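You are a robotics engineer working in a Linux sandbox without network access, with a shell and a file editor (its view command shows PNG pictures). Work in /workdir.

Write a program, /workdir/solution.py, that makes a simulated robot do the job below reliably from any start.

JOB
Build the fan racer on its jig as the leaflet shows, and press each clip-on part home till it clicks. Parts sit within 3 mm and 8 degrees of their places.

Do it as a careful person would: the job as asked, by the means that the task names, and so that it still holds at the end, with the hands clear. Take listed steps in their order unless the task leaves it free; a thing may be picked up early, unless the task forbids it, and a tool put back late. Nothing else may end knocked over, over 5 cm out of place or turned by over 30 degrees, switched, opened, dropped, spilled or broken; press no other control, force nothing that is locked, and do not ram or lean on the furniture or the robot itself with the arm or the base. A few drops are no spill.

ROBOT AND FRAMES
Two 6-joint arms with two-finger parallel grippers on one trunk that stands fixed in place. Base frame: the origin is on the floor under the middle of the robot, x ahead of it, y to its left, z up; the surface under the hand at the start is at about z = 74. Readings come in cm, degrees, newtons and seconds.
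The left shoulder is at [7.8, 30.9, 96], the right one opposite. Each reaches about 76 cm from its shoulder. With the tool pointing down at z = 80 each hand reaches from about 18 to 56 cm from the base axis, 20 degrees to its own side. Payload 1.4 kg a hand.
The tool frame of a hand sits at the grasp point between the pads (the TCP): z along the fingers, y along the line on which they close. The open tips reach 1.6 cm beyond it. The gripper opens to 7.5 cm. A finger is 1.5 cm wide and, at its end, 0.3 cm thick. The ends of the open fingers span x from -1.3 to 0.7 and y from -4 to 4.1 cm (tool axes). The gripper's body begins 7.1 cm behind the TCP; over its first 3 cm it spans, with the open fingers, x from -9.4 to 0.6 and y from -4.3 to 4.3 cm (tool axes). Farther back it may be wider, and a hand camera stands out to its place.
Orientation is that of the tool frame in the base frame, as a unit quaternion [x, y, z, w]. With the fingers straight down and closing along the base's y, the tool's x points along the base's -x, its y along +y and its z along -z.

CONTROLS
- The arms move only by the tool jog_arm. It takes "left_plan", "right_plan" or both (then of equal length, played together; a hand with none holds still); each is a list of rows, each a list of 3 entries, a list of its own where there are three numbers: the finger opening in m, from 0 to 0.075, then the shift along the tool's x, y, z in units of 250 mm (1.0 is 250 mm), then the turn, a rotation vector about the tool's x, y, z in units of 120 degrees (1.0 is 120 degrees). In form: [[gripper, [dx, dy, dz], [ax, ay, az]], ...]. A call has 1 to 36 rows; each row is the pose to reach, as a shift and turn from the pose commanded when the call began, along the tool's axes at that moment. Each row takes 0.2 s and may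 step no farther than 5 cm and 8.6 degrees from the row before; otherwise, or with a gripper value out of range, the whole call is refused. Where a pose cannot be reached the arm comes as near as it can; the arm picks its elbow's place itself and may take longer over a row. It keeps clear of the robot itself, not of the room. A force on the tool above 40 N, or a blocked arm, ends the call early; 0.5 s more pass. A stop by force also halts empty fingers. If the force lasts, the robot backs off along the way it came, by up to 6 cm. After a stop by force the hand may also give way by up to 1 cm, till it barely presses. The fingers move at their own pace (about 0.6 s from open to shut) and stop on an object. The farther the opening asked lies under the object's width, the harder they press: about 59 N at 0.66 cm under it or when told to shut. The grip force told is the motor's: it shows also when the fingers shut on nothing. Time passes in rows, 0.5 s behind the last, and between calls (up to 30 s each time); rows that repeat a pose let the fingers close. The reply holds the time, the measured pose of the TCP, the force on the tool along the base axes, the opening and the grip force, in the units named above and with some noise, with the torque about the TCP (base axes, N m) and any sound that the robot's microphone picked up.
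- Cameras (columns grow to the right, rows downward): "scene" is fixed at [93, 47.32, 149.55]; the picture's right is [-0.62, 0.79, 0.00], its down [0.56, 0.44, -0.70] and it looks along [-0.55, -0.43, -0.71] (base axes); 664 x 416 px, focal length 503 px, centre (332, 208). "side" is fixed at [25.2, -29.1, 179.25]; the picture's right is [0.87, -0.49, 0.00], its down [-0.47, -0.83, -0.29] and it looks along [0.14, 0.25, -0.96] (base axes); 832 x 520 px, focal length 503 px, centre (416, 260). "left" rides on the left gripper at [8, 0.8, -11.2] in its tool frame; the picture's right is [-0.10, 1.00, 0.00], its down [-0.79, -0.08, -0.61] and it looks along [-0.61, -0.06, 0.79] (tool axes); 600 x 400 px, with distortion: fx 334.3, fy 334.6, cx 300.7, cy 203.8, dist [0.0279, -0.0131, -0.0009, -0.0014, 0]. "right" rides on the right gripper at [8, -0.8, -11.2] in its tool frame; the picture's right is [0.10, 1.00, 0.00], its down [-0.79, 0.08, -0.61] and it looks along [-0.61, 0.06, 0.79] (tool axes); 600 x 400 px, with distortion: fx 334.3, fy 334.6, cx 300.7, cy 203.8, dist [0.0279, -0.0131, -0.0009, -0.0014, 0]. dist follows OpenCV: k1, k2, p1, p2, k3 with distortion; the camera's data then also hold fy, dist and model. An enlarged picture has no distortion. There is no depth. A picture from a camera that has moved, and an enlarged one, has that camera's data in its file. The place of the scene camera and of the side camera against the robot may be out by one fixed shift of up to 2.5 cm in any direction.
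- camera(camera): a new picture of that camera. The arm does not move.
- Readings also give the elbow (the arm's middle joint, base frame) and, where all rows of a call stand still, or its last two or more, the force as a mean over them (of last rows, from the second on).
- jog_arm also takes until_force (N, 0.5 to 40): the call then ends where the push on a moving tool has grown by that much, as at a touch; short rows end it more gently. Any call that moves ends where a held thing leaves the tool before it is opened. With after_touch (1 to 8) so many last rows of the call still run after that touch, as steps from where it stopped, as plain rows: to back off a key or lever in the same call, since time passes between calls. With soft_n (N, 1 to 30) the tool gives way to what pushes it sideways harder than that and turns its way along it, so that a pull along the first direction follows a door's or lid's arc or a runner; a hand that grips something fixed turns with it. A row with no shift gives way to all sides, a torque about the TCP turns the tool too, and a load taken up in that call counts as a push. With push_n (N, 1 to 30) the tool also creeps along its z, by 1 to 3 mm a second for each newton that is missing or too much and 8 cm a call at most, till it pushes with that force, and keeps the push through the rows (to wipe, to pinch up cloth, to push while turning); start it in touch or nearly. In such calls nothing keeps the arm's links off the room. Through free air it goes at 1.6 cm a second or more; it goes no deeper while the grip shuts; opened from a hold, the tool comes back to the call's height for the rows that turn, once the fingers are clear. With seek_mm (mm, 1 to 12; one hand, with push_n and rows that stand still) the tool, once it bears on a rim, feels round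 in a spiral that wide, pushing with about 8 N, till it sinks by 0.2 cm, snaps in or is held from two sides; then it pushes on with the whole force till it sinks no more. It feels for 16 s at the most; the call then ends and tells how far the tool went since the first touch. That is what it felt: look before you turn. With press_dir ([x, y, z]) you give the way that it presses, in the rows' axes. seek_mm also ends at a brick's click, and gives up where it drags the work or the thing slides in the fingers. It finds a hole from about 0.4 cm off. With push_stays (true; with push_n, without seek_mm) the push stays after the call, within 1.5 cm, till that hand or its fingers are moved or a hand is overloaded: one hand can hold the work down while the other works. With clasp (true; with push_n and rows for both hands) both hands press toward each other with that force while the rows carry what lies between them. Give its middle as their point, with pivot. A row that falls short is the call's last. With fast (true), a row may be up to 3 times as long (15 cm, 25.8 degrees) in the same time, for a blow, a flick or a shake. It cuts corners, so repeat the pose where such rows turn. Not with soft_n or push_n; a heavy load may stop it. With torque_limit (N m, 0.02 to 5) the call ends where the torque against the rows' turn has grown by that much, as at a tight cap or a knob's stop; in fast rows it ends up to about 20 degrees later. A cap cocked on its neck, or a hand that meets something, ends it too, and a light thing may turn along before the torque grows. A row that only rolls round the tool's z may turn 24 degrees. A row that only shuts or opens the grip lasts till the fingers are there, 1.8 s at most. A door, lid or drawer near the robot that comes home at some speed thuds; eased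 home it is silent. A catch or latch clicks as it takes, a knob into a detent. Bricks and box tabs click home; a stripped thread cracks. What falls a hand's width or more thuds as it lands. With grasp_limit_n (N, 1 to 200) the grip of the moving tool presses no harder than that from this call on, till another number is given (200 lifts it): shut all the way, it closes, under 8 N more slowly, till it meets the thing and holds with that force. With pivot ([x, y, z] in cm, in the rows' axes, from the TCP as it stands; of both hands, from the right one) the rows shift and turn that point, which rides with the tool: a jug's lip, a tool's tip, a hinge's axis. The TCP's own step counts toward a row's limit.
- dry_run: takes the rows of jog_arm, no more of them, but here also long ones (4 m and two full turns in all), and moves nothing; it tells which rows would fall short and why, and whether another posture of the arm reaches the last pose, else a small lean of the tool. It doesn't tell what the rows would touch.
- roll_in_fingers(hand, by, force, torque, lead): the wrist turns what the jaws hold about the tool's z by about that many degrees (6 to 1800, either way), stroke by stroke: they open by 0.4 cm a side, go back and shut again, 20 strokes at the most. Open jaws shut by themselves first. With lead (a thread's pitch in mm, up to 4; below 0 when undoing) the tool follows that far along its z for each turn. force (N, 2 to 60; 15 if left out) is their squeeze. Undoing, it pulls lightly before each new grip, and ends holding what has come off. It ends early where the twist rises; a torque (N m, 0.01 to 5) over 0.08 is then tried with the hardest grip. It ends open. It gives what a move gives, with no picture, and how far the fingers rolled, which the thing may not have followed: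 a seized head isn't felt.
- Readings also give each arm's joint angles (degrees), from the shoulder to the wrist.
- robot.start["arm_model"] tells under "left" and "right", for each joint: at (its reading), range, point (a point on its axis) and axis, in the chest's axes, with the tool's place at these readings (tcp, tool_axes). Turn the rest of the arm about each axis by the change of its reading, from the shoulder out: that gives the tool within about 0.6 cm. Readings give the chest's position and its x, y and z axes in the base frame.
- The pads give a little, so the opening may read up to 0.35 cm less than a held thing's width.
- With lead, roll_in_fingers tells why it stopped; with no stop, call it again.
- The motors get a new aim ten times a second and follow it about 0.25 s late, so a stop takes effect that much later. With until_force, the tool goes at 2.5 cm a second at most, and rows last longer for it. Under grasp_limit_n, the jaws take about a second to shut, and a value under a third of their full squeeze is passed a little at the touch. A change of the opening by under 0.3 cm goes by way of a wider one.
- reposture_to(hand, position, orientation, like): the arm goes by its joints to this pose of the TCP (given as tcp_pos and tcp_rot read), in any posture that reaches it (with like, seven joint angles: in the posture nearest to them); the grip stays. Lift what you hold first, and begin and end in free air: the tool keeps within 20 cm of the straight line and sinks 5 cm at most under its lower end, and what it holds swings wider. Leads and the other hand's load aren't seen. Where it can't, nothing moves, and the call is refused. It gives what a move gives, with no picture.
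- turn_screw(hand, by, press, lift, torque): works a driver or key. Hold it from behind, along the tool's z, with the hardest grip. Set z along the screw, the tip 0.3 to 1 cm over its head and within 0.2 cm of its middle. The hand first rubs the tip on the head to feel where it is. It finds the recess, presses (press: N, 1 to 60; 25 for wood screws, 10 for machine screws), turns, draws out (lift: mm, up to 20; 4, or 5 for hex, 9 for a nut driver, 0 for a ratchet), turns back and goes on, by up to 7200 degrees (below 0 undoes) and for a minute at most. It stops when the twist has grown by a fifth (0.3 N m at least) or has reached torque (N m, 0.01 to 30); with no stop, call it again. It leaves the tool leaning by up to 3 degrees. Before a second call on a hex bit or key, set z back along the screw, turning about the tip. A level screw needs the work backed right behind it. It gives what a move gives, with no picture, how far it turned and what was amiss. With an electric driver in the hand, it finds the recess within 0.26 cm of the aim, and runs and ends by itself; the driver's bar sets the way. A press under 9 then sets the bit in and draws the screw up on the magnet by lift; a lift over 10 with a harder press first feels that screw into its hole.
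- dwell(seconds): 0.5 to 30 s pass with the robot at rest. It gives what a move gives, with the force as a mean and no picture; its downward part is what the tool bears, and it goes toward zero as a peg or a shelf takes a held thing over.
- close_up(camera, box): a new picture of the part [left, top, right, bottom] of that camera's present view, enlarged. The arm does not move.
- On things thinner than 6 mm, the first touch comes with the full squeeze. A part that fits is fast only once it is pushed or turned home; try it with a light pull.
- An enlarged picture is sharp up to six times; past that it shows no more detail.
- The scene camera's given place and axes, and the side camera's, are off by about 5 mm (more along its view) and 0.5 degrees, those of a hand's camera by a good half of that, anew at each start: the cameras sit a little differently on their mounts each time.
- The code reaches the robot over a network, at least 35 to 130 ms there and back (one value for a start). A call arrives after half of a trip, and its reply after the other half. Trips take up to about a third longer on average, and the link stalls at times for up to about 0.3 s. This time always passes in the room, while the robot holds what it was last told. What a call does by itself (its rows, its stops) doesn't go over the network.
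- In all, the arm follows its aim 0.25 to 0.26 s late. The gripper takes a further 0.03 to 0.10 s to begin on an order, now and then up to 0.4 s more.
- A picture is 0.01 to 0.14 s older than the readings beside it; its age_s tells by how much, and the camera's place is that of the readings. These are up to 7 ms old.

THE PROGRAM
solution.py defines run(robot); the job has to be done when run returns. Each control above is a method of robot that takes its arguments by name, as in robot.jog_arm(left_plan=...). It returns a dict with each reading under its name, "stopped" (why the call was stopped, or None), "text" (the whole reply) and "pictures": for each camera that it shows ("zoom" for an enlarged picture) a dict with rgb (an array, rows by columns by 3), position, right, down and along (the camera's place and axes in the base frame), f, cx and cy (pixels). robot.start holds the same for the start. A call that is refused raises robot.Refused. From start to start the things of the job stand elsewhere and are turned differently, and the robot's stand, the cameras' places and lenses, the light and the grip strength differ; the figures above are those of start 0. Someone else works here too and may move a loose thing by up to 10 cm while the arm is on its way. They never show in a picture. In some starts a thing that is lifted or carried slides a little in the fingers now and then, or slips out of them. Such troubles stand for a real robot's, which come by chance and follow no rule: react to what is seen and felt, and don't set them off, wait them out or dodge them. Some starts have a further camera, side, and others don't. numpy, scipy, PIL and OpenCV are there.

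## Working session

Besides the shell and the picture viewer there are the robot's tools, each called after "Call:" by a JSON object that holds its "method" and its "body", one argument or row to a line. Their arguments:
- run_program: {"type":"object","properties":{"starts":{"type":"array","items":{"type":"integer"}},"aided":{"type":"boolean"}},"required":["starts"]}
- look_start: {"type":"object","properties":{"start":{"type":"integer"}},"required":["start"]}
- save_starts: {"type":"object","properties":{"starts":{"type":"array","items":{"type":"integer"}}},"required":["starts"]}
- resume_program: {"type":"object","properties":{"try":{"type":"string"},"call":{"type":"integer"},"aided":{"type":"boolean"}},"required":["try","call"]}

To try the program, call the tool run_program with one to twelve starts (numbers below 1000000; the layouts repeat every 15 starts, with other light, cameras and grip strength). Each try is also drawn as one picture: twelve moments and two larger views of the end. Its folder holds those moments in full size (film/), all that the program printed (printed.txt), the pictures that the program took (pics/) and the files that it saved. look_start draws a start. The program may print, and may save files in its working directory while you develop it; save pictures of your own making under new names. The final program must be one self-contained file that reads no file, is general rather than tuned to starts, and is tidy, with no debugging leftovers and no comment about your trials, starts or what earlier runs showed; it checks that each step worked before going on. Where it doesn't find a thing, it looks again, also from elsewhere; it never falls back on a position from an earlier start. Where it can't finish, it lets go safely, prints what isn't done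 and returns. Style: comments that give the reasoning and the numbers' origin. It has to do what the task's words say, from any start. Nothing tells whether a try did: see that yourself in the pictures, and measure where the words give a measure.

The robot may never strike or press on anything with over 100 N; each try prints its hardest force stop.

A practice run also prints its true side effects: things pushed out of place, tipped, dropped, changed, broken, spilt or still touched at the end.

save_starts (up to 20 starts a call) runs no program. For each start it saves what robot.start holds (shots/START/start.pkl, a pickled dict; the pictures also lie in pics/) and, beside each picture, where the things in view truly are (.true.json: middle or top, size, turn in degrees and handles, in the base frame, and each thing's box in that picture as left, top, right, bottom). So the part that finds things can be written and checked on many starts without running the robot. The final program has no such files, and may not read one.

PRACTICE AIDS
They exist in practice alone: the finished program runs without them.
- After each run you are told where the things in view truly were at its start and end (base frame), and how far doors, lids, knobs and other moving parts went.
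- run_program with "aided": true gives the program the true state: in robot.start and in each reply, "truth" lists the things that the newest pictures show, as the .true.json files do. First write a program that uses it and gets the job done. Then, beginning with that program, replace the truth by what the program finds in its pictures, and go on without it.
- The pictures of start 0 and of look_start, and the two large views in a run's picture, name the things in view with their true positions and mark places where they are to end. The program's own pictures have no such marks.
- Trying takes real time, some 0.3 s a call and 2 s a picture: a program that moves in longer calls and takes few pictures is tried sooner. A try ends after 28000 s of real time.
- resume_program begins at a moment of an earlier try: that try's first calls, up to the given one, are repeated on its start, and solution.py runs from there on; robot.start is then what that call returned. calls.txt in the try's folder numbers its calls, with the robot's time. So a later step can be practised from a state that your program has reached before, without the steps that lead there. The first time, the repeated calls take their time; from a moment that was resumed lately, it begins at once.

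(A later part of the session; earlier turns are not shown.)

```bash
cd /workdir && cat src/e_plan.py
```

```text
# ---------------------------------------------------------------------------------------------
# Planning: where there is room for the gripper, and how a part gets from where it lies to its seat.
# ---------------------------------------------------------------------------------------------
def finger_points():
    """Points on the fingers' edges and faces at an opening of 0, and how much of a further opening each
    goes along with. Near the tips they lie so close that no wall of the kit passes between them."""
    points = []
    for depth in (0, 0.25, 0.5, 0.8, 1.1, 1.4, 1.8, 2.2, 2.7, 3.2, 3.8, 4.4, 5.1, 5.8, 6.6):
        back, inner, outer = (np.interp(depth, TIP - FINGER[:, 0], FINGER[:, k]) for k in (1, 2, 3))
        points += [(x, inner, TIP - depth, 0) for x in np.linspace(back, 0.6, 2 if depth else 4)]
        points += [(x, outer, TIP - depth, 1) for x in np.linspace(back, 0.6, 3 if depth else 4)]
        points += [(x, 0.7 * outer, TIP - depth, 0.2) for x in np.linspace(back, 0.6, 2 if depth else 4) if depth < 1]
    points = np.vstack([np.array(points) * (1, s, 1, 1) for s in BOTH])
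    return points[:, :3], points[:, 3]


def bulk_points():
    """Points on the gripper's body, the wrist behind it, and the camera with its rod."""
    body = [(x, y, z) for x, y, z in product(np.linspace(-9.4, 0.7, 7), np.linspace(-4.8, 4.8, 7), (-6.9, -9, -11))
            if z > -7 or x in (-9.4, 0.7) or abs(y) > 4.7]
    wrist = [(4.5 * np.cos(a) - WRIST_TO_TCP[0], 4.5 * np.sin(a), z) for a in np.arange(10) * np.pi / 5 for z in (-14, -17, -21)]
    camera = [(8.3 + x, y, z - 11.5) for x, z in ((1.5, 0), (0, 1.5), (-1.5, 0), (0, -1.5)) for y in (-1.8, 0, 1.8)]
    return np.array(body + wrist + camera + [(x, 0, -11) for x in (2, 3.5, 5)])


FINGER_POINTS, OUTER = finger_points()
BULK_POINTS = bulk_points()


class Space:
    """A map of the heights of some things, kept once for each of some margins around them."""
    CELL, XS, YS = 0.1, np.arange(5, 90, 0.1), np.arange(-66, 66, 0.1)
    MARGINS = np.array([0, 0.1, 0.2, 0.3, 0.5, 0.9, 2.0])

    def __init__(self, solids):
        layers = np.zeros((len(self.MARGINS), len(self.XS), len(self.YS)), np.float32)
        for shape, T in solids:
            np.maximum(layers[0], skyline(shape, T, self.XS, self.YS), out=layers[0])
        for k, more in enumerate(np.diff(self.MARGINS)):
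            size = 2 * round(more / self.CELL) + 1
            layers[k + 1] = cv2.dilate(layers[k], cv2.getStructuringElement(cv2.MORPH_ELLIPSE, (size, size))) + np.float32(0.6 * more)
        self.top, self.layers = layers[0], layers.reshape(len(layers), -1)

    def cells(self, points):
        rows, columns = (np.clip((points[..., k] - line[0]) / self.CELL + 0.5, 0, len(line) - 1).astype(np.int32)
                         for k, line in enumerate((self.XS, self.YS)))
        return rows * len(self.YS) + columns

    def height(self, points, layer=0):
        return self.layers[layer][self.cells(points)]

    def clearance(self, points, layer):
        """How high the lowest of each set of points is over that layer."""
        return (points[..., 2] - self.height(points, layer)).min(-1)

    def level(self, points, layers):
        """How many of these layers each set of points is above."""
        cells, left, count = self.cells(points), np.arange(len(points)), np.zeros(len(points), int)
        for layer in layers:
            left = left[(points[left, :, 2] > self.layers[layer][cells[left]]).all(-1)]
            count[left] += 1
        return count


def gripper_points(tools, widths, spare):
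    """The points of the fingers, from where they hold to spare outside that, and of the bulk, at some tool poses."""
    tools = tools.astype(np.float32)
    fingers = np.tile(FINGER_POINTS.astype(np.float32), (len(tools), 1, 1))
    fingers[..., 1] += np.sign(FINGER_POINTS[:, 1]) * (np.reshape(widths, (-1, 1)) / 2 + spare * OUTER)
    return [p @ tools[:, :3, :3].swapaxes(1, 2) + tools[:, None, :3, 3] for p in (fingers, BULK_POINTS.astype(np.float32))]


def stance_costs(arm, space, tools, widths, spare, away):
    """What speaks against each of some tool poses (inf where it can't be taken). The fingers must have room
    to open by spare, and the tool to stand off by away (in the world's axes)."""
    costs, widths = np.full(len(tools), np.inf), np.broadcast_to(widths, len(tools))
    chosen = np.flatnonzero(tools[:, 2, 2] < 0)
    off = tools[chosen].copy()
    off[:, :3, 3] += np.broadcast_to(away, (len(tools), 3))[chosen]
    joints, joints_off = arm.flex.angles(tools[chosen]), arm.flex.angles(off)
    joints, joints_off = (j - arm.flex.values[:6] for j in (joints, joints_off))
    left = np.minimum(leeway(joints), leeway(joints_off) + 2)
    wrist = tools[chosen, :3, 3] - tools[chosen, :3, :3] @ WRIST_TO_TCP - shoulder_of(arm.side)
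    fine = (left > 2) & (norm(wrist[:, :2], axis=1) > 18) & (wrist[:, 1] * SIDES[arm.side] > -48)     # clear of itself and the other arm
    chosen, left, elbow = chosen[fine], left[fine], joints[fine, 2]
    # The pose may yet have to be corrected by some degrees, a stretched arm is hard to steer, and a leaning
    # tool gives its camera a grazing view.
    costs[chosen] = 1.5 * np.exp(-(left - 2) / 5) + 2.5 * np.exp(-(elbow - 35) / 12)
    costs[chosen] += 3 * (1 + tools[chosen, 2, 2]) + 4 * np.maximum(-tools[chosen, 2, 0] - 0.5, 0)
    for some in np.array_split(chosen, len(chosen) // 2000 + 1):
        fingers, bulk = gripper_points(tools[some], widths[some], spare)
        costs[some] += np.array([np.inf, 7, 3.5, 1.5, 0.5, 0])[space.level(fingers, range(5))]
        costs[some] += np.array([np.inf, 4, 1, 0])[space.level(bulk, (4, 5, 6))]
    return costs


def pinch_grasps(pieces, frame, low, high, slack, dislike):
    """All grasps on the two faces of a part that lie at the heights low and high in some frame: for each
    the tool's pose in the part's frame, the middle of the pads' touch, the width, its weakness and its family."""
    cell, corners = 0.1, apply(frame, pieces.hull)
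    us, vs = (np.arange(c.min() - 2.45, c.max() + 2.5, cell) for c in corners.T[:2])
    top, bottom = skyline(pieces, frame, us, vs), -skyline(pieces, np.diag([1, 1, -1, 1]) @ frame, us, vs)
    faces = ((np.abs(top - high) < slack) & (np.abs(bottom - low) < slack)).astype(np.float32)
    blocked = ((top > high + 0.07) | (bottom < low - 0.07)).astype(np.float32)
    grid = np.stack(np.meshgrid(us, vs, indexing="ij"), -1)
    offsets = np.stack(np.mgrid[-70:71, -70:71], -1) * cell
    total = lambda image, mask: cv2.filter2D(image, -1, mask.astype(np.float32), borderType=cv2.BORDER_CONSTANT)
    found = []
    for angle, flip in product(rad(np.arange(0, 360, 6)), BOTH):
        z = np.array([np.cos(angle), np.sin(angle), 0])
        R = np.array([np.cross(flip * EZ, z), flip * EZ, z]).T
        x, depth = offsets @ R[:2, 0], -offsets @ z[:2]
        outline = lambda grown: (depth > -grown) & (x < 0.6 + grown) & (x > -0.58 - 0.9 * depth - 1.3 * grown)
        pad = (outline(-0.15) & (x > -0.9) & (depth < 2.6))[42:-42, 42:-42]
        count = total(faces, pad)
        good = (count > 3.5) & (total(blocked, outline(0.15)) + total(faces, outline(0) & (depth > 3.2)) < 0.5)
        for step in range(2, 9):
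            rows, columns = (step * k for k in np.nonzero(good[::step, ::step]))
            if len(rows) <= 70:
                break
        count = count[rows, columns]
        u, v, squares = (total(faces * np.float32(g), pad)[rows, columns] / count for g in (grid[..., 0], grid[..., 1], (grid ** 2).sum(-1)))
        # A wide patch of touch keeps the part from turning between the pads, and a large one forgives a miss.
        # One that lies only along the pads' rims may squirt the part away.
        weakness = 0.6 / np.sqrt(np.maximum(squares - u * u - v * v, 0.004)) + 0.4 / (cell * np.sqrt(count)) + dislike
        weakness += 4 * np.exp(-total(faces, pad & outline(-0.4)[42:-42, 42:-42])[rows, columns] / 3)
        for tip, middle, weak in zip(grid[rows, columns], zip(u, v), weakness):
            tool = pose(R, np.r_[tip, (low + high) / 2] - TIP * z)
            if ((corners - tool[:3, 3]) @ z).min() > -6:        # nothing reaches the gripper's body
                found.append((inv(frame) @ tool, apply(inv(frame), (*middle, (low + high) / 2)), high - low, weak, angle + 7 * flip + 20 * high))
    return found


def propeller_grasps():
    """The propeller has no two faces to pinch. It is held at three points of its rim: one finger on a blade's
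    tip, the other across the two other blades, for which the fingers lean till their slanting edges lie nearly flat.
    On its post they reach well under the blades; should it lie on the mat, they can only skim that."""
    found = []
    for way, tilt, heel, weakness in [(way, tilt, -0.1, 2) for way in BOTH for tilt in (36, 40, 44)] + [(1, 42, 0.1, 6), (1, 43, 0.12, 6)]:
        frame = turn(EZ, 8 - 2 * way)       # its x runs from the one finger to the other
        z = np.array([0, way * np.sin(rad(tilt)), -np.cos(rad(tilt))])
        x = np.array([0, way * np.cos(rad(tilt)), np.sin(rad(tilt))])
        rise = 4.2 * np.tan(rad(48 - tilt))
        corner = np.array([-0.6, 1.98 * way, heel if heel > 0 else min(heel, (0.5 if way > 0 else -0.1) - rise)])
        tool = pose(np.array([x, np.cross(z, x), z]).T, corner + 0.58 * x - TIP * z)
        found.append((frame @ tool, np.array([0, 0, 0.5]), 5.5, weakness, 100 * way + tilt))
    return found


def touches(shape, axes):
    """The poses, with some given axes in a shape's frame, in which the shut fingertips come down on its top;
    the points that they touch; and what speaks against each: a slope or a brink, and a lever to tip it."""
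    line, spots = np.arange(-12, 12, 0.05), np.arange(-2.4, 2.5, 0.2)
    top, cross = np.maximum(skyline(shape, np.eye(4), line, line), -20), cv2.getStructuringElement(cv2.MORPH_CROSS, (3, 3))
    tips = np.vstack([list(product(np.linspace(-0.58, 0.6, 9), np.linspace(-0.3, 0.3, 5), [TIP])), FINGER_POINTS]) - TIP * EZ
    found = [(np.zeros((0, 4, 4)), np.zeros((0, 3)), np.zeros(0))]
    for R in axes:
        points = (tips @ R.T).astype(np.float32)
        rows, columns = (np.round((spots[:, None] + points[:, k] - line[0]) / 0.05).astype(int) for k in (0, 1))
        lifts = top[rows[:, None], columns] - points[:, 2]
        lift = lifts.max(-1)
        middles, bearing = np.dstack([*np.meshgrid(spots, spots, indexing="ij"), lift]), lifts > lift[..., None] - 0.04
        touched = middles + bearing.astype(np.float32) @ points / bearing.sum(-1, keepdims=True)
        doubt = 12 * np.maximum(cv2.dilate(lift, cross) - lift, lift - cv2.erode(lift, cross)) + 1.5 * norm(touched[..., :2], axis=-1)
        good = (doubt < 7) & (lift > 0)
        tools = np.tile(pose(R), (good.sum(), 1, 1))
        tools[:, :3, 3] = middles[good] - TIP * R[:, 2]
        found.append((tools, touched[good], doubt[good]))
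    return [np.concatenate(column) for column in zip(*found)]


class Grasps:
    """The grasps of one kind of part, as arrays."""

    def __init__(self, kind):
        found = [grasp for pinch in KINDS[kind].pinches for grasp in pinch_grasps(FELT_SHAPES[kind], *pinch)] or propeller_grasps()
        self.tool, self.touch, self.width, self.weakness, family = (np.array(column, float) for column in zip(*found))
        self.family, self.alike = np.unique(family, return_inverse=True)[1], KINDS[kind].alike

    def blame(self, number):
        """A grasp that has failed would fail again, and so would those that come from within 15 degrees of it."""
        axes = (self.alike @ self.tool[number])[:, :3]
        like = (self.tool[:, :3, 2] @ axes[..., 2].T > 0.965) & (np.abs(self.tool[:, :3, 1] @ axes[..., 1].T) > 0.9)
        self.weakness += 2 * like.any(1)

    def best(self, costs, count):
        """The cheapest few grasps of each family, i.e. of each way to come at a pair of faces."""
        order = np.lexsort((costs, self.family))
        rank = np.arange(len(order)) - np.searchsorted(self.family[order], self.family[order])
        return order[(rank < count) & np.isfinite(costs[order])]


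def resting(shape, down):
    """The direction in a shape that ends up pointing down when it is let go with this one down."""
    planes = ConvexHull(shape.hull).equations
    weights = shape.skin[2].sum(0)
    depths = -planes @ np.r_[weights @ shape.skin[0] / weights.sum(), 1]
    for _ in range(12):     # it tips onto the facet that is under its middle, again and again
        down = planes[(planes[:, :3] @ down / depths).argmax(), :3]
    return down


def stances(arm, space, poses, alike, tools, widths, spare, away=None):
    """For each pose of a part and each grasp: the cost, and the number of the part's best look-alike.
    The tool stands off by away, or else 4 cm back."""
    world = (poses[:, None, None] @ alike[:, None] @ tools).reshape(-1, 4, 4)
    size = len(poses), len(alike), len(tools)
    away = 4 * world[:, :3, :3] @ BACK if away is None else away
    costs = stance_costs(arm, space, world, np.broadcast_to(widths, size).ravel(), spare, away).reshape(size)
    return costs.min(1), costs.argmin(1)


class Route:
    """The ways of one part to its seat. Where no grasp suits both the place where it lies and the seat,
    it is set down on the mat in between, turned or righted, and taken anew by either hand.
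    With some points to keep from, it is only to be put aside."""
    DETOUR, TAKING_SPARE, PUTTING_SPARE = 4.0, 0.3, 0.15

    def __init__(self, arms, space, mat, part, grasps, seat, keep_from=()):
        self.arms, self.space, self.mat, self.part, self.seat, self.keep_from = arms, space, mat, part, seat, keep_from
        self.kind, self.grasps = KINDS[part.kind], grasps
        g = self.grasps
        self.taking = {arm: self.takes(arm, part.node.T[None], g.tool, g.width)[0][0] + g.weakness for arm in arms}
        self.seating = {arm: self.seats(arm, g.tool, g.width, g.touch)[0] + g.weakness for arm in arms}
        self.few = np.unique(np.concatenate([g.best(c, 1) for c in (g.weakness, *self.taking.values(), *self.seating.values())]))

    def takes(self, arm, poses, tools, widths):
        return stances(arm, self.space, poses, self.kind.alike, tools, widths, self.TAKING_SPARE)

    def puts(self, arm, poses, tools, widths):
        return stances(arm, self.space, poses, self.kind.alike, tools, widths, self.PUTTING_SPARE, 3 * EZ)

    def seats(self, arm, tools, widths, touches):
        """A part that is held off its middle tends to tip as it is pressed, and one that is held high is aimed badly."""
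        heights = np.unique([0, self.kind.drop])
        costs, spin = stances(arm, self.space, np.array([moved(self.seat, h * EZ) for h in heights]), self.kind.spins,
                              tools, widths, self.PUTTING_SPARE, 3 * self.seat[:3, 2])
        costs = (costs + 6 * heights[:, None]).min(0)
        return costs + norm(touches[:, :2], axis=1) * (0.6 if self.kind.clips else 0.2) + 0.15 * np.abs(touches[:, 2]), spin[-1]

    def spots(self, count):
        """Some well spread places on the mat with room around them, as near as may be to both arms."""
        space, size = self.space, norm(self.part.shape.hull[:, :2], axis=1).max()
        free = cv2.distanceTransform((np.abs(space.top - MAT_Z) < 0.1).astype(np.uint8), cv2.DIST_L2, 5).ravel() * space.CELL
        places = apply(self.mat, [(x, y, 0) for x in np.arange(-13, 14) for y in np.arange(-34, 35)])
        room = free[space.cells(places)] - size
        merit = np.where(room > 0.8, np.minimum(room, 3.5) - 0.1 * np.abs(places[:, 0] - 40) - 0.05 * np.abs(places[:, 1]), -np.inf)
        for point in self.keep_from:
            merit[norm(places - point, axis=1) < 13] = -np.inf
        found = []
        while len(found) < count and np.isfinite(merit.max()):
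            found.append(places[merit.argmax()])
            merit[norm(places - found[-1], axis=1) < 7] = -np.inf
        return found

    def postures(self):
        """The ways for the part to lie in between, each with the ways to be let go so that it falls that way.
        One regrasp turns it by a quarter at most, so from its back it goes by way of a side."""
        shape, down = self.part.shape, -self.part.node.T[2, :3]
        if down[2] < -0.7:
            return [(np.eye(4), [np.eye(4)])]
        downs = [-EZ]
        for start in [down] + [s * axis for axis in (EX, EY) for s in BOTH if down[2] > 0.5]:
            if all(np.max(self.kind.alike[:, :3, :3] @ resting(shape, start) @ other) < 0.9 for other in downs):
                downs.append(resting(shape, start))
        found = []
        for side in downs:
            lying = pose(aligning(side, -EZ))
            leans = [turn(axis, 13 * s) @ lying for axis in (EX, EY) for s in BOTH
                     if resting(shape, -(turn(axis, 16 * s) @ lying)[2, :3]) @ side > 0.98]
            found.append((lying, [lying] + leans * bool(side @ down < 0.7)))
        return found

    @cached_property
    def rests(self):
        """Poses to let the part go in, the cost of going on from each, and that of going by one with each of the few grasps."""
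        hull, g, postures = self.part.shape.hull, self.grasps, self.postures()
        stand = lambda T: shift(0, 0, -apply(T, hull)[:, 2].min()) @ T
        lying, let_go, falls_to, risks = [], [], [], []
        for spot, (posture, leans) in product(self.spots(6 if len(postures) < 3 else 3), postures):
            for yaw in turns(EZ, 12)[:max(12 // ((posture @ self.kind.alike @ inv(posture))[:, 2, 2] > 0.99).sum(), 1)]:
                let_go += [shift(*spot) @ yaw @ stand(lean) for lean in leans]
                falls_to += [len(lying)] * len(leans)
                risks += [self.DETOUR] + [self.DETOUR + 2] * (len(leans) - 1)
                lying.append(shift(*spot) @ yaw @ stand(posture))
        lying, let_go = np.reshape(lying, (-1, 4, 4)), np.reshape(let_go, (-1, 4, 4))
        few = g.tool[self.few], g.width[self.few]
        taking = {arm: self.takes(arm, lying, *few)[0] + g.weakness[self.few] for arm in self.arms}
        putting = {arm: self.puts(arm, let_go, *few)[0] for arm in self.arms}
        via = dict.fromkeys(self.arms, np.inf)
        for _ in range(len(postures) + 1):
            values = np.min([(taking[arm] + np.minimum(self.seating[arm][self.few], via[arm])).min(1) for arm in self.arms], 0)
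            values = np.minimum(values, 60)[falls_to] + risks       # a dead end is still a place to put it
            via = {arm: (putting[arm] + values[:, None]).min(0, initial=np.inf) for arm in self.arms}
        return let_go, values, via

    @cached_property
    def start(self):
        """The best way to take the part up: the cost of the whole way, the arm and the grasp's number."""
        totals = {arm: self.taking[arm] + (np.inf if len(self.keep_from) else self.seating[arm]) for arm in self.arms}
        least = sum(min(c.min() for c in costs.values()) for costs in (self.taking, self.seating))
        if np.isfinite([c.min() for c in self.taking.values()]).any() and not min(c.min() for c in totals.values()) < least + self.DETOUR + 2:
            for arm, total in totals.items():
                total[self.few] = np.minimum(total[self.few], self.taking[arm][self.few] + self.rests[2][arm])
        arm = min(totals, key=lambda a: totals[a].min())
        return totals[arm].min(), arm, totals[arm].argmin()

    @cached_property
    def facing(self):
        """The look-alike of the lying part that this grasp goes for."""
        _, arm, number = self.start
        return self.kind.alike[self.takes(arm, self.part.node.T[None], self.grasps.tool[[number]], self.grasps.width[number])[1].item()]

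    @property
    def first_stance(self):
        return self.part.node.T @ self.facing @ self.grasps.tool[self.start[2]]

    def goal(self, arm, tool, number, to_seat=True):
        """Where to bring the part when a grasp has the tool at this pose in it: its pose there, and whether
        that is the seat. None if there is no place for it."""
        g = self.grasps
        cost, spin = (a.item() for a in self.seats(arm, tool[None], g.width[number], g.touch[[number]]))
        cost = cost + g.weakness[number] if to_seat and not len(self.keep_from) else np.inf
        if not cost < min(c.min() for c in self.seating.values()) + self.DETOUR + 3:
            let_go, values, _ = self.rests
            costs, alike = (a[:, 0] for a in self.puts(arm, let_go, tool[None], g.width[number]))
            if (costs + values).min(initial=np.inf) + 1 < cost:
                best = (costs + values).argmin()
                return let_go[best] @ self.kind.alike[alike[best]], False
        return (self.seat @ self.kind.spins[spin], True) if np.isfinite(cost) else None
```

```bash
cd /workdir && cat src/h_job.py
```

```text
# ---------------------------------------------------------------------------------------------
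# The hands' work on one part: taking it, carrying it, and setting it down or in.
# ---------------------------------------------------------------------------------------------
GIVE = 0.027        # cm that the readings run ahead of the tool for each newton that it bears


class Hands(Bench):
    def __init__(self, robot):
        super().__init__(robot)
        self.grasp = self.first_hold = self.width = None
        self.jostled = False

    def one(self, kind):
        return next(part for part in self.parts if part.kind == kind)

    @property
    def clips_due(self):
        return sum(part.step is not None and KINDS[part.kind].clips for part in self.parts)

    def lying(self, part, cm, degrees):
        """The belief that a part lies about where it was seen; if that is flat, it has the height of what is under it."""
        T = part.node.T
        lowest = apply(T, part.shape.hull)[:, 2].min()
        level = min((MAT_Z, TABLE_Z), key=lambda z: abs(z - lowest))
        side = np.abs(T[2, :3]).argmax()
        if abs(T[2, side]) < 0.9985 or abs(lowest - level) > 0.25:
            return Node(T, spread=spread_of(degrees, cm))
        T = pose(aligning(T[:3, side] * np.sign(T[2, side]), EZ) @ T[:3, :3], T[:3, 3])
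        T[2, 3] += level - apply(T, part.shape.hull)[:, 2].min()
        return Node(T, spread=spread_of((0.4, 0.4, degrees), (cm, cm, 0.025)))

    def opening_round(self, part, tool, width, least):
        """An opening that puts the fingers about half way between a part and whatever is beside it."""
        spares = np.arange(0.1, 2.05, 0.1)
        clear = self.space(part).clearance(gripper_points(np.array([tool] * len(spares)), width + 2 * spares, 0)[0], 1)
        room = spares[np.logical_and.accumulate(clear > min(clear[0], 0) - 0.05)].max()
        return min(width + 2 * max(0.55 * room + 0.05, least), WIDEST)

    def take(self, route):
        """Grips a part as the route has it, measuring it twice on the way there and once more in the fingers."""
        cost, arm, self.grasp = route.start
        part, width, kind, planned = route.part, route.grasps.width[self.grasp], route.kind, route.part.node.T
        tool = inv(planned) @ route.first_stance
        stance = lambda back: kind.rolled_as(part.node.T, planned) @ tool @ shift(*back * BACK)
        arm.opening = self.opening_round(part, stance(0), width, route.TAKING_SPARE)
        self.log(f" take {arm.side} cost {cost:.1f} w {width:.2f}/{arm.opening:.1f} weak {route.grasps.weakness[self.grasp]:.1f} tilt {deg(np.arccos(-(planned @ tool)[2, 2])):.0f}", end="")  #D
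        self.travel(arm, stance(6.5))
        part.sure = False
        for back, cm, degrees in ((2.5, 0.25, 4), (0, 0.12, 2)):
            support = self.measure(part, self.lying(part, cm, degrees))
            cm, degrees = kind.off(part.node.T, planned)
            self.log(f" [{support:.2f} {cm:.2f} {degrees:.0f}]", end="")  #D
            if support < 0.17 or cm > 0.7 or degrees > 12:
                raise Trouble(f"the {part.kind} doesn't lie as it did")
            self.check(arm.move(stance(back), 2.5 if back else 1.0))
        off = arm.settle(stance(0), stance(0)[:3, :3] @ BACK, 0.12)
        # Gently at first, so that a part that slips out isn't shot away; 0.8 cm under its width gives the full squeeze.
        for newtons in (10, 200):
            self.check(arm.grip(width - 0.8 - kind.tabs, grasp_limit_n=newtons))
            self.log(f" g{arm.width}/{arm.reply[arm.side + '_grasp_force']:.0f}", end="")  #D
        self.log(f" off {off:.2f}", end="")  #D
        short = width - 0.12 - arm.width        # the pads give by 0.12 cm
        if not -0.4 < short < 0.4 + kind.tabs:
            route.grasps.blame(self.grasp)
            raise Trouble(f"the fingers didn't shut on the {part.kind} as they should")
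        arm.flex.unsettle(0.1)
        shoved = 0.12 + 0.4 * abs(short)
        support = self.measure(part, Node(part.node.T, spread=spread_of(2.5, (shoved, shoved, 0.05))))
        # From here on the part's frame is that of the look-alike which was gripped.
        part.node = Node(kind.rolled_as(part.node.T, planned) @ route.facing)
        self.held, self.width, self.jostled = part, arm.width, False
        self.hold = self.first_hold = inv(arm.tool @ arm.eye) @ part.node.T
        self.log(f" sup {support:.2f} in hand", self.show(gap(route.grasps.tool[self.grasp], inv(arm.eye @ self.hold))), self.shots)  #D

    def stance(self, goal):
        """The tool's pose that puts the held part at a goal."""
        return goal @ inv(self.arm.eye @ self.hold)

    def shifted_to(self, goal):
        """The same, but with the tool's axes kept: in a stretched arm the least turn costs the joints a long way."""
        return moved(self.arm.tool, goal[:3, 3] - (self.arm.tool @ self.arm.eye @ self.hold)[:3, 3])

    def felt(self, goal):
        """Where the arm's readings put the held part, in the frame of a goal."""
        return (inv(goal) @ self.arm.tool @ self.arm.eye @ self.hold)[:3, 3]

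    def look_held(self):
        """Finds the hand's place and the part's in the hand. Returns whether the part has slid in the fingers.

        One camera tells distance poorly, so along its line of sight the part is believed to be as it was gripped,
        when the ground told its height. If it slides, it does so downward, and turns about the line between the pads.
        A turn alone is easily seen where there is none, so it is believed only once the part has met something."""
        arm, part, view = self.arm, self.held, self.hand_view()
        views, start, fits = [view, self.closer(view, part.centre, part.shape.radius + 1.0)], view.eye.T, []
        sight, down, across = unit(self.first_hold[:3, 3]), start[2, :3], arm.eye[1, :3]
        steady = spread_of(1.0, (0.07, 0.07, 0.03), aligning(EZ, sight))
        sliding = spread_of(2.0, 0.12) + spread_of(0, (0, 0, 0.5), aligning(EZ, down)) + spread_of((0, 0, 12), 0, aligning(EZ, across))
        part.weight = 1.0
        for spread, reaches in ((steady, (0.3, 0.15, 0.08, 0.06)), (sliding, (1.0, 0.6, 0.3, 0.15, 0.08, 0.06))):
            view.eye.T, part.node = start, Node(start @ self.hold, 100, 100)
            fit = Fit(views, self.things, reaches, Tie(view.eye, part.node, self.first_hold, spread))
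            hold = KINDS[part.kind].rolled_as(inv(view.eye.T) @ part.node.T, self.first_hold)
            fits.append((fit.support(part)[0], hold, view.eye.T, view.eye.spread, fit))
            cm, degrees = apart(hold, self.first_hold)
            if fits[0][0] > 0.4 and cm < 0.13 and degrees < 2.5:
                break
        aside = norm(np.cross(apply(hold, part.shape.middle) - apply(self.first_hold, part.shape.middle), sight))
        slid = fits[-1][0] > fits[0][0] + 0.03 and (aside > 0.16 or (cm > 0.2 or degrees > 3) and (self.jostled or fits[0][0] < 0.25))
        if len(fits) > 1 and not slid and (cm > 0.2 or degrees > 3): self.log(f" (noslid {fits[0][0]:.2f}>{fits[1][0]:.2f} {cm:.2f} {degrees:.0f})", end="")  #D
        support, self.hold, view.eye.T, view.eye.spread, fit = fits[-1 if slid else 0]
        part.node, part.weight = Node(view.eye.T @ self.hold), 0
        self.watch(fit, views)  #D
        arm.flex.learn(view.slopes, view.eye)
        self.log(f" h{support:.2f}", end="")  #D
        if slid:
            self.log(f" SLID {fits[0][0]:.2f}", self.show(gap(inv(arm.eye @ self.hold), inv(arm.eye @ self.first_hold))), self.shots)  #D
            self.first_hold = self.hold
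        if support < 0.12:
            raise Trouble(f"the {part.kind} isn't in the fingers as it was")
        return slid

    def let_go(self):
        """Opens the fingers as far as there is room, and draws them back."""
        arm, part, tool = self.arm, self.held, self.arm.tool
        opening = self.opening_round(part, tool, arm.width + 0.12, Route.PUTTING_SPARE)
        part.node, part.sure, self.held = Node(tool @ arm.eye @ self.hold), False, None
        arm.grip(opening)
        self.log(f" open +{(opening - self.width) / 2:.2f} jump %.2f,%.2f,%.2f" % tuple((inv(tool) @ arm.tool)[:3, 3]), end="")  #D
        self.check(arm.move(tool @ shift(*4.5 * BACK), 1.0))

    def set_down(self, goal):
        part = self.held
        self.arm.move(self.stance(moved(goal, -0.1 * EZ)), 1.0)
        self.let_go()
        part.node = Node(goal)
        support = self.measure(part, self.lying(part, 0.2, 4))
        cm, degrees = KINDS[part.kind].off(part.node.T, goal)
        self.log(f" set down at {apply(inv(self.mat), goal[:3, 3]).round()} tilt {deg(np.arccos(min(goal[2, 2], 1))):.0f} sup {support:.2f}", self.show(gap(part.node.T, goal)), self.shots)  #D
        part.sure = support > 0.33 and cm < 0.4 and degrees < 6 and goal[2, 2] > 0.999

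    def line_up(self, goal, snaps):
        """Brings the held part to a pose (a function, since what it is to meet is measured anew at each look),
        till it is seen within a millimetre of it. It is turned only higher up, and not at all once it has snapped in."""
        arm = self.arm
        self.check(arm.move(self.stance(goal() @ shift(0, 0, 0.4))))
        self.look_held()
        for _ in range(4):
            if apart(self.stance(goal()), arm.tool)[1] > 0.8:
                self.check(arm.move(self.stance(goal() @ shift(0, 0, 0.5))))
            tool = self.shifted_to(goal())
            self.check(arm.move(tool))
            if self.robot.snaps == snaps:
                arm.settle(tool, goal()[:3, 2], 0.06, (arm.eye @ self.hold)[:3, 3])
            if self.robot.snaps > snaps:
                return
            self.look_held()
            self.log(" (%.2f,%.2f)" % tuple(self.felt(goal())[:2]), end="")  #D
            if norm(self.felt(goal())[:2]) < 0.09:
                return

    def press(self, goal, snaps):
        """Bears on the held part ever harder, till it clicks or is low enough to be let go; or till it shows that it
        stands on something, or slides away. The clips take at 5 N or less, and more only pops those beside them."""
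        arm, kind, force = self.arm, KINDS[self.held.kind], 0
        for harder in (3, 6, 10, None):
            height = self.felt(goal)[2] + GIVE * force
            self.log(f" F{force}:%.2f,%.2f,{height:.2f}" % tuple(self.felt(goal)[:2]), end="")  #D
            clicked = self.robot.clicks > self.clips_due or self.robot.snaps > snaps and height < kind.lead - 0.25
            home = kind.clips and clicked or (kind.drop or not kind.clips) and height < 0.2 + kind.drop
            stuck = force >= 6 and height > (kind.lead - 0.3 if kind.clips else 0)
            if home or stuck or height < -0.4 or harder is None or arm.reply["stopped"]:
                break
            force = harder
            arm.push(-force * goal[:3, 2], apply(goal, (0, 0, 0.4)))
        if home and kind.snug:
            force = 4
            arm.push(kind.snug * goal[:3, 0] - force * goal[:3, 2], apply(goal, (0, 0, 0.4)))
            self.log(" snug %.2f,%.2f,%.2f" % tuple(self.felt(goal)), end="")  #D
        if force or arm.reply["stopped"]:
            arm.push(np.zeros(3), goal[:3, 3])
            arm.flex.unsettle(0.1)
        return home or kind.clips and self.robot.snaps > snaps and height < kind.lead - 0.25

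    def insert(self, goal):
        """Feels the held part into its seat and lets go of it there. A peg finds its hole from about 1.5 mm off;
        after each miss the next try aims at the place that is then the likeliest.

        A clip that takes while it is held tears at what it sits on. So one that may be let go early is, and is
        pressed home afterwards."""
        arm, part, kind = self.arm, self.held, KINDS[self.held.kind]
        spots = np.mgrid[-10:11, -10:11].reshape(2, -1).T * 0.05
        catch = lambda aim, blur: 1 / (1 + np.exp((norm(spots - aim, axis=-1) - 0.15) / blur))
        odds, aim = (1 + (norm(spots, axis=1) / 0.28) ** 2) ** -3.0, np.zeros(2)
        for _ in range(6):
            self.log(f"  in {aim}", end="")  #D
            snaps = self.robot.snaps
            self.line_up(lambda: goal() @ shift(*aim, kind.lead + 0.25), snaps)
            if self.robot.snaps == snaps:
                arm.move(self.shifted_to(goal() @ shift(*aim, kind.clips * kind.drop or -0.1)), 0.5)
            tried, self.jostled = self.felt(goal())[:2], True
            home = self.press(goal(), snaps)
            self.log(" HOME" if home else " miss", self.shots)  #D
            if home:
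                self.let_go()
                part.node, part.clipped = Node(goal()), kind.clips and self.robot.snaps > snaps
                return True
            odds *= (1 - 0.7 * catch(aim, 0.03)) * (1 - 0.6 * catch(tried, 0.03))
            aim = spots[(catch(spots[:, None], 0.05) @ odds).argmax()]
            self.check(arm.move(self.shifted_to(goal() @ shift(*self.felt(goal())[:2], kind.lead + 0.6)), 0.7))
        self.check(arm.move(self.stance(goal() @ shift(0, 0, 4))))
        return False

    def plan_touch(self, part, arms, dislike=lambda tools: 0):
        """The best way to rest the shut fingertips on the top of a part that sits on the car: an arm, its tool's
        pose and the point touched; None if there is no way. Only leans that an arm can take there are weighed."""
        T, space, options = part.node.T, self.space(part), []
        top = apply(T, (0, 0, part.shape.hull[:, 2].max() + 0.5))
        top[2] = max(top[2], space.height(top) + 0.5)
        trials = shift(*top) @ PRODDING_LINES[PRODDING_LINES[:, :3, 2] @ T[:3, 2] < -0.3] @ shift(0, 0, -TIP)
        for arm in arms:
            axes = trials[np.isfinite(stance_costs(arm, space, trials, 0, 0, 0 * EZ)), :3, :3]
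            tools, points, costs = touches(part.shape, T[:3, :3].T @ axes)
            tools, points = T @ tools, apply(T, points)
            bare = np.flatnonzero(space.height(points) < points[:, 2])
            tools, points, costs = (a[bare[np.argsort(costs[bare])[:15000]]] for a in (tools, points, costs))
            costs += stance_costs(arm, space, tools, 0, 0, 3 * T[:3, 2]) + dislike(tools) + (arm is not self.arm)
            if np.isfinite(costs).any():
                options.append((costs.min(), arm, tools[costs.argmin()], points[costs.argmin()]))
        plan = min(options, key=lambda option: option[0], default=None)
        if plan: self.log(f" touch {part.kind} {plan[1].side} {plan[0]:.1f} at", apply(inv(T), plan[3]).round(1), "z", (plan[2][:3, 2] @ self.car[:3, :3]).round(1), end="")  #D
        return plan and plan[1:]

    def touch(self, tool, back):
        """Brings the shut fingertips from 3 cm back to a pose in which they rest on something."""
        for stand_off in (1.0, 0.5):
            self.look()
            self.check(self.arm.move(moved(tool, stand_off * back)))
        self.arm.settle(moved(tool, 0.5 * back), back, 0.1)
        self.check(self.arm.move(moved(tool, -0.1 * back), 0.4))
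        self.log(" %.2f,%.2f,%.2f" % tuple((self.arm.tool[:3, 3] - tool[:3, 3]) @ self.car[:3, :3]), end="")  #D

    @contextmanager
    def steadying(self, part, stance):
        """A push on the propeller would tip the pylon off its pegs. So while one hand works on it, at about
        some stance, the other one bears down on the clamp, leaning in from the car's front."""
        worker, held, plan = self.arm, self.held, None
        helper = next(arm for arm in self.arms if arm is not worker)
        if part.kind == "propeller":
            self.hands = [Thing(hand_model(worker.width), stance, 0)]
            plan = self.plan_touch(self.one("clamp"), [helper], lambda tools: 6 * np.abs(tools[:, :3, 2] @ self.car[:3, 0] - 0.6))
        try:
            if plan:
                self.arm, self.held, helper.opening = helper, None, 0.0
                try:
                    self.swing(helper, moved(plan[1], 3 * EZ), self.space())
                    self.touch(plan[1], EZ)
                    for force in (5, 11):
                        if apart(helper.tool, plan[1])[0] < 0.7:        # else it has slid off
                            helper.push(-force * EZ, plan[2])
                        self.log(" %.2f,%.2f,%.2f" % tuple((helper.tool[:3, 3] - plan[1][:3, 3]) @ self.car[:3, :3]), end="")  #D
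                    self.log(" holds", helper.force, self.shots)  #D
                finally:
                    self.arm, self.held = worker, held
            self.hands = [Thing(hand_model(0), helper.tool, 0)] * bool(plan)
            yield
        finally:
            self.hands = []
            if plan:
                helper.note(max(worker.reply, helper.reply, key=lambda reply: reply["time"]))
                self.log(" helper %.2f,%.2f,%.2f" % tuple((helper.tool[:3, 3] - plan[1][:3, 3]) @ self.car[:3, :3]), helper.force, end="")  #D
                helper.push(np.zeros(3), plan[2])
                helper.move(moved(helper.tool, 3 * EZ), 1.0)

    def prod(self, part, forces):
        """Presses a part that sits in its seat home with the shut fingertips. A clip takes only if the part itself is pressed."""
        plan, seat, snaps = self.plan_touch(part, self.arms), part.node.T, self.robot.snaps
        if not plan:
            self.log(" no way to prod", part.kind)  #D
            return
        arm, tool, point = plan
        arm.opening = 0.0
        self.travel(arm, moved(tool, 3 * seat[:3, 2]))
        with self.steadying(part, tool):
            self.touch(tool, seat[:3, 2])
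            for force in forces:
                if self.robot.clicks >= self.clips_due or arm.reply["stopped"] or apart(arm.tool, tool)[0] > 0.7:
                    break
                arm.push(force * unit(apply(seat, -3 * EZ) - point), point)
                self.log(f" F{force}:%.2f,%.2f,%.2f" % tuple((arm.tool[:3, 3] - tool[:3, 3]) @ self.car[:3, :3]), end="")  #D
            arm.push(np.zeros(3), point)
            self.check(arm.move(moved(arm.tool, 3 * seat[:3, 2]), 1.0))
        part.clipped |= self.robot.snaps > snaps
        self.log("", self.shots)  #D

    def recover(self):
        """Gets the hand clear after a step has gone wrong. A part that has left the fingers lies about under them;
        one that has clicked is let go where it is."""
        arm, part = self.arm, self.held
        if part and arm.width < arm.opening + min(0.3, self.width / 2):
            self.held, part.sure = None, False
            part.node = Node(arm.tool @ arm.eye @ self.hold)
            part.node = Node(moved(part.node.T, (MAT_Z + 1 - part.centre[2]) * EZ))
        elif part and self.robot.clicks > self.clips_due:
            self.held, part.sure = None, False
        if self.held:
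            arm.move(moved(arm.tool, 2 * (self.car[:3, 0] if part.kind == "propeller" else EZ)))
        else:
            if arm.width > arm.opening + 0.2:       # the fingers press on something
                arm.grip(arm.width + 1.0)
            arm.move(arm.tool @ shift(*4 * BACK * (arm.tool[2, 3] < MAT_Z + 10)), 1.0)
```

```bash
cd /workdir && cat src/i_run.py; cat dev/dbg.py
```

```text
# ---------------------------------------------------------------------------------------------
# The job
# ---------------------------------------------------------------------------------------------
class Job(Hands):
    def __init__(self, robot):
        super().__init__(robot)
        self.grasps_of, self.searches = cache(Grasps), 0
        self.taken_by = self.taken_from = self.trouble = None

    def begin(self):
        """A fixed camera tells roughly where the mat is; all else is seen from the hands."""
        pictures = self.robot.start["pictures"]
        fixed = [camera for camera in ("scene", "side") if camera in pictures]
        self.lay_out(max((find_mat(pictures[camera]) for camera in fixed), key=lambda pair: pair[0])[1])
        space = self.space(unknown=apply(self.mat, [(-20, -48, 0), (22, 48, 0)]))
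        for arm in self.arms[::-1]:
            self.calibrate(arm, space)
        self.survey(self.mat[:3, 3], 100)
        self.lost.clear()

    def seat(self, step):
        """The propeller goes on the shaft, wherever the motor has come to lie in its tray; all else has its place on the chassis."""
        kind, seat = STEPS[step]
        if kind != "propeller":
            return self.car @ seat
        motor = self.one("motor")
        return motor.node.T @ inv(STEPS[motor.step][1]) @ seat

    def loose(self, kind):
        """The loose parts of a kind. One that was lost is looked for near its last place, and then all over the table."""
        while self.lost:
            point = self.lost.pop()
            if self.missing():
                self.survey(point, 13)
        if not any(part.kind == kind and part.step is None for part in self.parts) and self.searches < 4:
            self.searches += 1
            self.parts = [part for part in self.parts if part.sure or part.step is not None]     # one may have been taken for another
            self.survey(self.mat[:3, 3], 100)
        found = [part for part in self.parts if part.kind == kind and part.step is None]
        if not found:
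            self.shunned.clear()
            raise Trouble(f"no {kind} is to be found")
        return found

    def route(self, part, seat, *without, keep_from=()):
        return Route(self.arms, self.space(part, *without), self.mat, part, self.grasps_of(part.kind), seat, keep_from)

    def put_aside(self, route):
        """The route of a loose part that had better be put aside before the one of this route is taken, if there is one."""
        part, seat = route.part, route.seat
        ends = [part.centre, seat[:3, 3]]
        distance = lambda other: norm(ends - other.centre, axis=1).min() - other.shape.radius
        near = sorted((other for other in self.parts if other is not part and other.step is None and distance(other) < 9), key=distance)
        free = route.start[0] > 17 and near and self.route(part, seat, *near)
        if not free or not free.start[0] < route.start[0] - 8:
            return None
        other = min(near[:4], key=lambda other: min(self.route(part, seat, other).start[0], 1000) + distance(other) / 10)
        self.log(" aside", other.kind)  #D
        if not other.sure:
            self.inspect(other)
        body = apply(free.first_stance, BULK_POINTS.mean(0) * (1, 1, 0.7))
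        return self.route(other, self.car @ next(T for kind, T in STEPS if kind == other.kind), keep_from=[*ends, body])

    def carry(self, step=None):
        """Brings the held part to the seat of a step, or else to a place on the mat; tells whether it is home."""
        arm, part, route = self.arm, self.held, self.taken_by
        for _ in range(5):
            plan = route.goal(arm, self.stance(np.eye(4)), self.grasp, step is not None)
            goal, at_seat = plan or (self.taken_from, False)
            self.travel(arm, self.stance(goal @ shift(0, 0, 4) if at_seat else moved(goal, 3 * EZ)))
            if self.look_held():
                continue
            if not at_seat:
                self.set_down(goal)
                return False
            spin = inv(route.seat) @ goal
            with self.steadying(part, self.stance(goal)):
                if self.insert(lambda: self.seat(step) @ spin):
                    return True
            route.grasps.blame(self.grasp)
            step = None
        raise Trouble(f"the {part.kind} keeps sliding in the fingers")

    def fetch(self, route, step=None):
        self.take(route)
        self.taken_by, self.taken_from = route, route.part.node.T
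        self.check(self.arm.move(moved(self.arm.tool, 4 * EZ)))
        return self.carry(step)

    def empty_hand(self):
        """Sets down what is still held after a mishap; if that fails too, where it was taken from, and unseen."""
        if self.held and not self.guarded(self.carry) and self.held:
            self.travel(self.arm, self.stance(moved(self.taken_from, 3 * EZ)))
            self.look()
            self.set_down(self.taken_from)

    def gauge(self, part, seat):
        """Measures a part that lies in its bay from three sides, as one view doesn't tell a tilt of two degrees."""
        views, part.node = [], Node(seat)
        for _ in range(3):
            view = self.look_at(part.centre, part.shape.radius, views)
            views.append(self.closer(view, part.centre, part.shape.radius + 0.8))
            views[-1].eye = Node(view.eye.T, 0.05, 0.1)
        part.node, part.weight = Node(seat, spread=spread_of((1, 3, 3), (0.2, 0.12, 0.15), seat[:3, :3])), 1.0
        fit = Fit(views, self.things, (0.5, 0.25, 0.12, 0.06))
        self.watch(fit, views)  #D
        self.log(f" gauge {fit.support(part)[0]:.2f}", self.show(gap(inv(seat) @ part.node.T, np.eye(4))), self.shots)  #D
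        part.node, part.weight = Node(part.node.T), 0
        return fit.support(part)[0]

    def accept(self, part, step):
        """Takes a part as done if it is seen in its seat. Pegs and cradles leave it no way to be a little off;
        in a bay, one end may rest on the rim. One that has clicked serves as a landmark from then on."""
        kind, seat = KINDS[part.kind], self.seat(step)
        seat = min(seat @ kind.spins, key=lambda T: apart(T, part.node.T)[1])
        cm, degrees = kind.off(part.node.T, seat)
        self.log(f" accept {cm:.2f} {degrees:.1f}", self.show(gap(inv(seat) @ part.node.T, np.eye(4))), self.shots)  #D
        fine = cm < 0.55 and degrees < 10 or part.clipped and self.robot.clicks > self.clips_due
        if fine and kind.snug:
            seen = self.gauge(part, seat) > 0.2
            heights = apply(inv(seat) @ part.node.T, (2 * EX, -2 * EX))[:, 2]
            fine = seen and heights.max() < 0.16 and np.ptp(heights) < 0.13
        if fine:
            part.step = step
            part.node, part.weight = Node(seat if kind.clips else part.node.T), 0.5 * kind.clips
        return fine

    def mend(self, step):
        """Sees to it that as many clips hold as there are parts with one. The ear doesn't tell which one has popped.
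        First come those that never clicked, then what the step's part sits on, then those nearest to it; the
        propeller late, as pressing it takes both hands. All are pressed lightly before any is pressed hard."""
        clipping = [part for part in self.parts if part.step is not None and KINDS[part.kind].clips]
        host, point = KINDS[STEPS[step][0]].host, self.seat(step)[:3, 3]
        clipping.sort(key=lambda part: (part.clipped, part.kind != host, norm(part.node.T[:3, 3] - point) + 6 * (part.kind == "propeller")))
        for part, hard in [(part, False) for part in clipping[:3]] + [(part, part.kind not in ("lamp", "propeller")) for part in clipping]:
            if self.robot.clicks < self.clips_due:
                self.prod(part, (4, 8, 12) if hard else (3, 6))
        for part in clipping:       # one may have come off its pegs
            if self.robot.clicks < self.clips_due:
                step, part.step, part.weight, part.clipped = part.step, None, 0, False
                self.inspect(part)
                self.accept(part, step)

    def attempt(self, step):
        """One go at a step: it may get the part to its seat, or only nearer to that."""
        kind = STEPS[step][0]
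        if kind == "propeller":     # the clamp may have shifted the motor; the looks with the propeller in hand refine this
            motor = self.one("motor")
            if not motor.node.free:
                self.gauge(motor, self.seat(motor.step))
                motor.node, motor.weight = Node(motor.node.T, spread=spread_of(0.5, 0.04)), 1.0
        candidates, seat = self.loose(kind), self.seat(step)
        part = candidates[0]
        if len(candidates) > 1:
            part = min(candidates, key=lambda p: min(self.route(p, seat).start[0], 1000) * (norm(p.centre - seat[:3, 3]) > 2.5))
        if not part.sure:
            self.inspect(part)
            if self.lost or norm(part.node.T[:3, 3] - seat[:3, 3]) < 0.55 and self.accept(part, step):
                return
        part.clipped = False
        route = self.route(part, seat)
        route = self.put_aside(route) or route
        if not np.isfinite(route.start[0]):
            self.swivel(route)
        elif self.fetch(route, step if route.part is part else None):
            support = self.measure(part, Node(part.node.T, 0.15, 2))
            self.log(f" end {support:.2f}", end="")  #D
            if support > 0.2 or self.robot.clicks > self.clips_due:
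                self.accept(part, step)

    def swivel(self, route):
        """Where no grasp fits a part as it lies, one may fit askew; the closing fingers then turn it their way."""
        part, T = route.part, route.part.node.T
        part.sure, centre, options = False, part.centre, []
        for degrees in (15, -15, 30, -30):
            part.node = Node(shift(*centre) @ turn(EZ, degrees) @ shift(*-centre) @ T)
            askew = self.route(part, route.seat)
            if np.isfinite(askew.start[0]):
                options.append((askew.start[0] + abs(degrees) / 5, askew.start[1], askew.first_stance, askew.grasps.width[askew.start[2]]))
        part.node = Node(T)
        if not options:
            raise Trouble(f"the {part.kind} can't be gripped where it lies")
        _, arm, tool, width = min(options, key=lambda option: option[0])
        self.log(" swivel", arm.side, [round(o[0]) for o in options])  #D
        arm.opening = wide = self.opening_round(part, tool, width, 0.9)
        self.travel(arm, tool @ shift(*6.5 * BACK))
        for back in (2.5, 0):
            self.look()
            self.check(arm.move(tool @ shift(*back * BACK), 1.0))
        arm.grip(width - 0.3, grasp_limit_n=10)
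        arm.grip(wide)
        self.check(arm.move(tool @ shift(*4.5 * BACK), 1.0))

    def guarded(self, action, *arguments):
        """Tells whether an action went without a mishap; after one, the hand is got clear."""
        try:
            action(*arguments)
            return True
        except (Trouble, self.robot.refused) as trouble:
            self.log(" TROUBLE", trouble, self.shots)  #D
            self.trouble = trouble
        with suppress(self.robot.refused):
            self.recover()
        return False

    @property
    def left(self):
        return [step for step in range(len(STEPS)) if all(part.step != step for part in self.parts)]

    @property
    def done(self):
        return not self.left and self.robot.clicks >= self.clips_due

    def work(self):
        """Goes at the first step that isn't done, again and again; twelve goes at one step are the most."""
        goes, step = [0] * len(STEPS), 0
        while goes[step] < 12 and not self.done:
            if self.guarded(self.empty_hand) and self.guarded(self.mend, step) and self.left and self.robot.clicks >= self.clips_due:
                step = self.left[0]
                if not goes[step]: self.log(f"STEP {step} {STEPS[step][0]} t={self.arm.reply['time']:.0f} cpu={time.process_time():.0f}")  #D
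                self.guarded(self.attempt, step)
            goes[step] += 1

    def leave(self):
        self.empty_hand()
        for arm in self.arms:
            self.park(arm, self.space())


def run(robot):
    job = Job(robot)
    if any(job.guarded(job.begin) for _ in range(3)):
        job.work()
    if not any(job.guarded(job.leave) for _ in range(3)) and job.held:
        job.arm.grip(WIDEST)
    if job.done:
        print("The fan racer is built.")
        return
    print("Not fitted:", ", ".join(STEPS[step][0] for step in job.left) or "nothing")
    print(f"{job.robot.clicks} of {job.clips_due} fitted clips are home. The last mishap: {job.trouble}")

import pickle,traceback
np.set_printoptions(suppress=True,precision=2,linewidth=170)
def _draw(view,fit):
    im=np.ascontiguousarray(np.clip(view.rgb[...,::-1],0,255).astype(np.uint8))
    for m in (fit.marks if fit else []):
        if m.view is view:
            px=view.pixels(apply(m.thing.node.T,m.points))
            for p,a in zip(px,m.agreed):
                c=(0,255,0) if a>.4 else (0,255,255) if a>.1 else (0,0,255)
                cv2.circle(im,tuple(int(v) for v in np.round((p-.5)*8)),5,c,-1,cv2.LINE_AA,3)
    return np.ascontiguousarray(im[::-1,::-1]) if view.hand is not None else im
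def _watch(self,fit,views,first=0):
    self.shots+=not first
    for k,v in enumerate(views): cv2.imwrite(f'w{self.shots:03d}_{k+first}.jpg',_draw(v,fit),[cv2.IMWRITE_JPEG_QUALITY,85])
def LOG(*a,**k):
    with open('log.txt','a') as f: print(*a,file=f,**k)
Bench.watch,Bench.shots,Bench.log=_watch,0,staticmethod(LOG)
Bench.show=lambda self,g:"%.1f,%.1f,%.1f° %.2f,%.2f,%.2f"%(*deg(g[:3]),*g[3:])
_run=run
def run(robot):
    try: _run(robot)
    except Exception: LOG(traceback.format_exc()); print(traceback.format_exc()[-300:])
    LOG('END cpu',time.process_time())
# ---- dev abort
class Abort(BaseException): pass
LIMIT=[1900]
_getattr=Listener.__getattr__
def _ga(self,control):
    f=_getattr(self,control)
    def call(**a):
        r=f(**a)
        if 'truth' in r: TRUTH[:]=r['truth']
        if r.get('time',0)>LIMIT[0]: raise Abort()
        return r
    return call
TRUTH=[]
Listener.__getattr__=_ga
_run2=run
def run(robot):
    try: _run2(robot)
    except Abort: LOG('ABORT'); print('abort')
def truth(self,*names):
    out=[]
    for t in TRUTH:
        if any(n in t['name'] for n in names):
            out.append("%s %.2f,%.2f,%.2f t%s y%s"%(t['name'].split()[-1],*apply(inv(self.car),t['centre']),t['tilt'],t['yaw']))
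    LOG(' TRUE',*out,sep=' | ')
```

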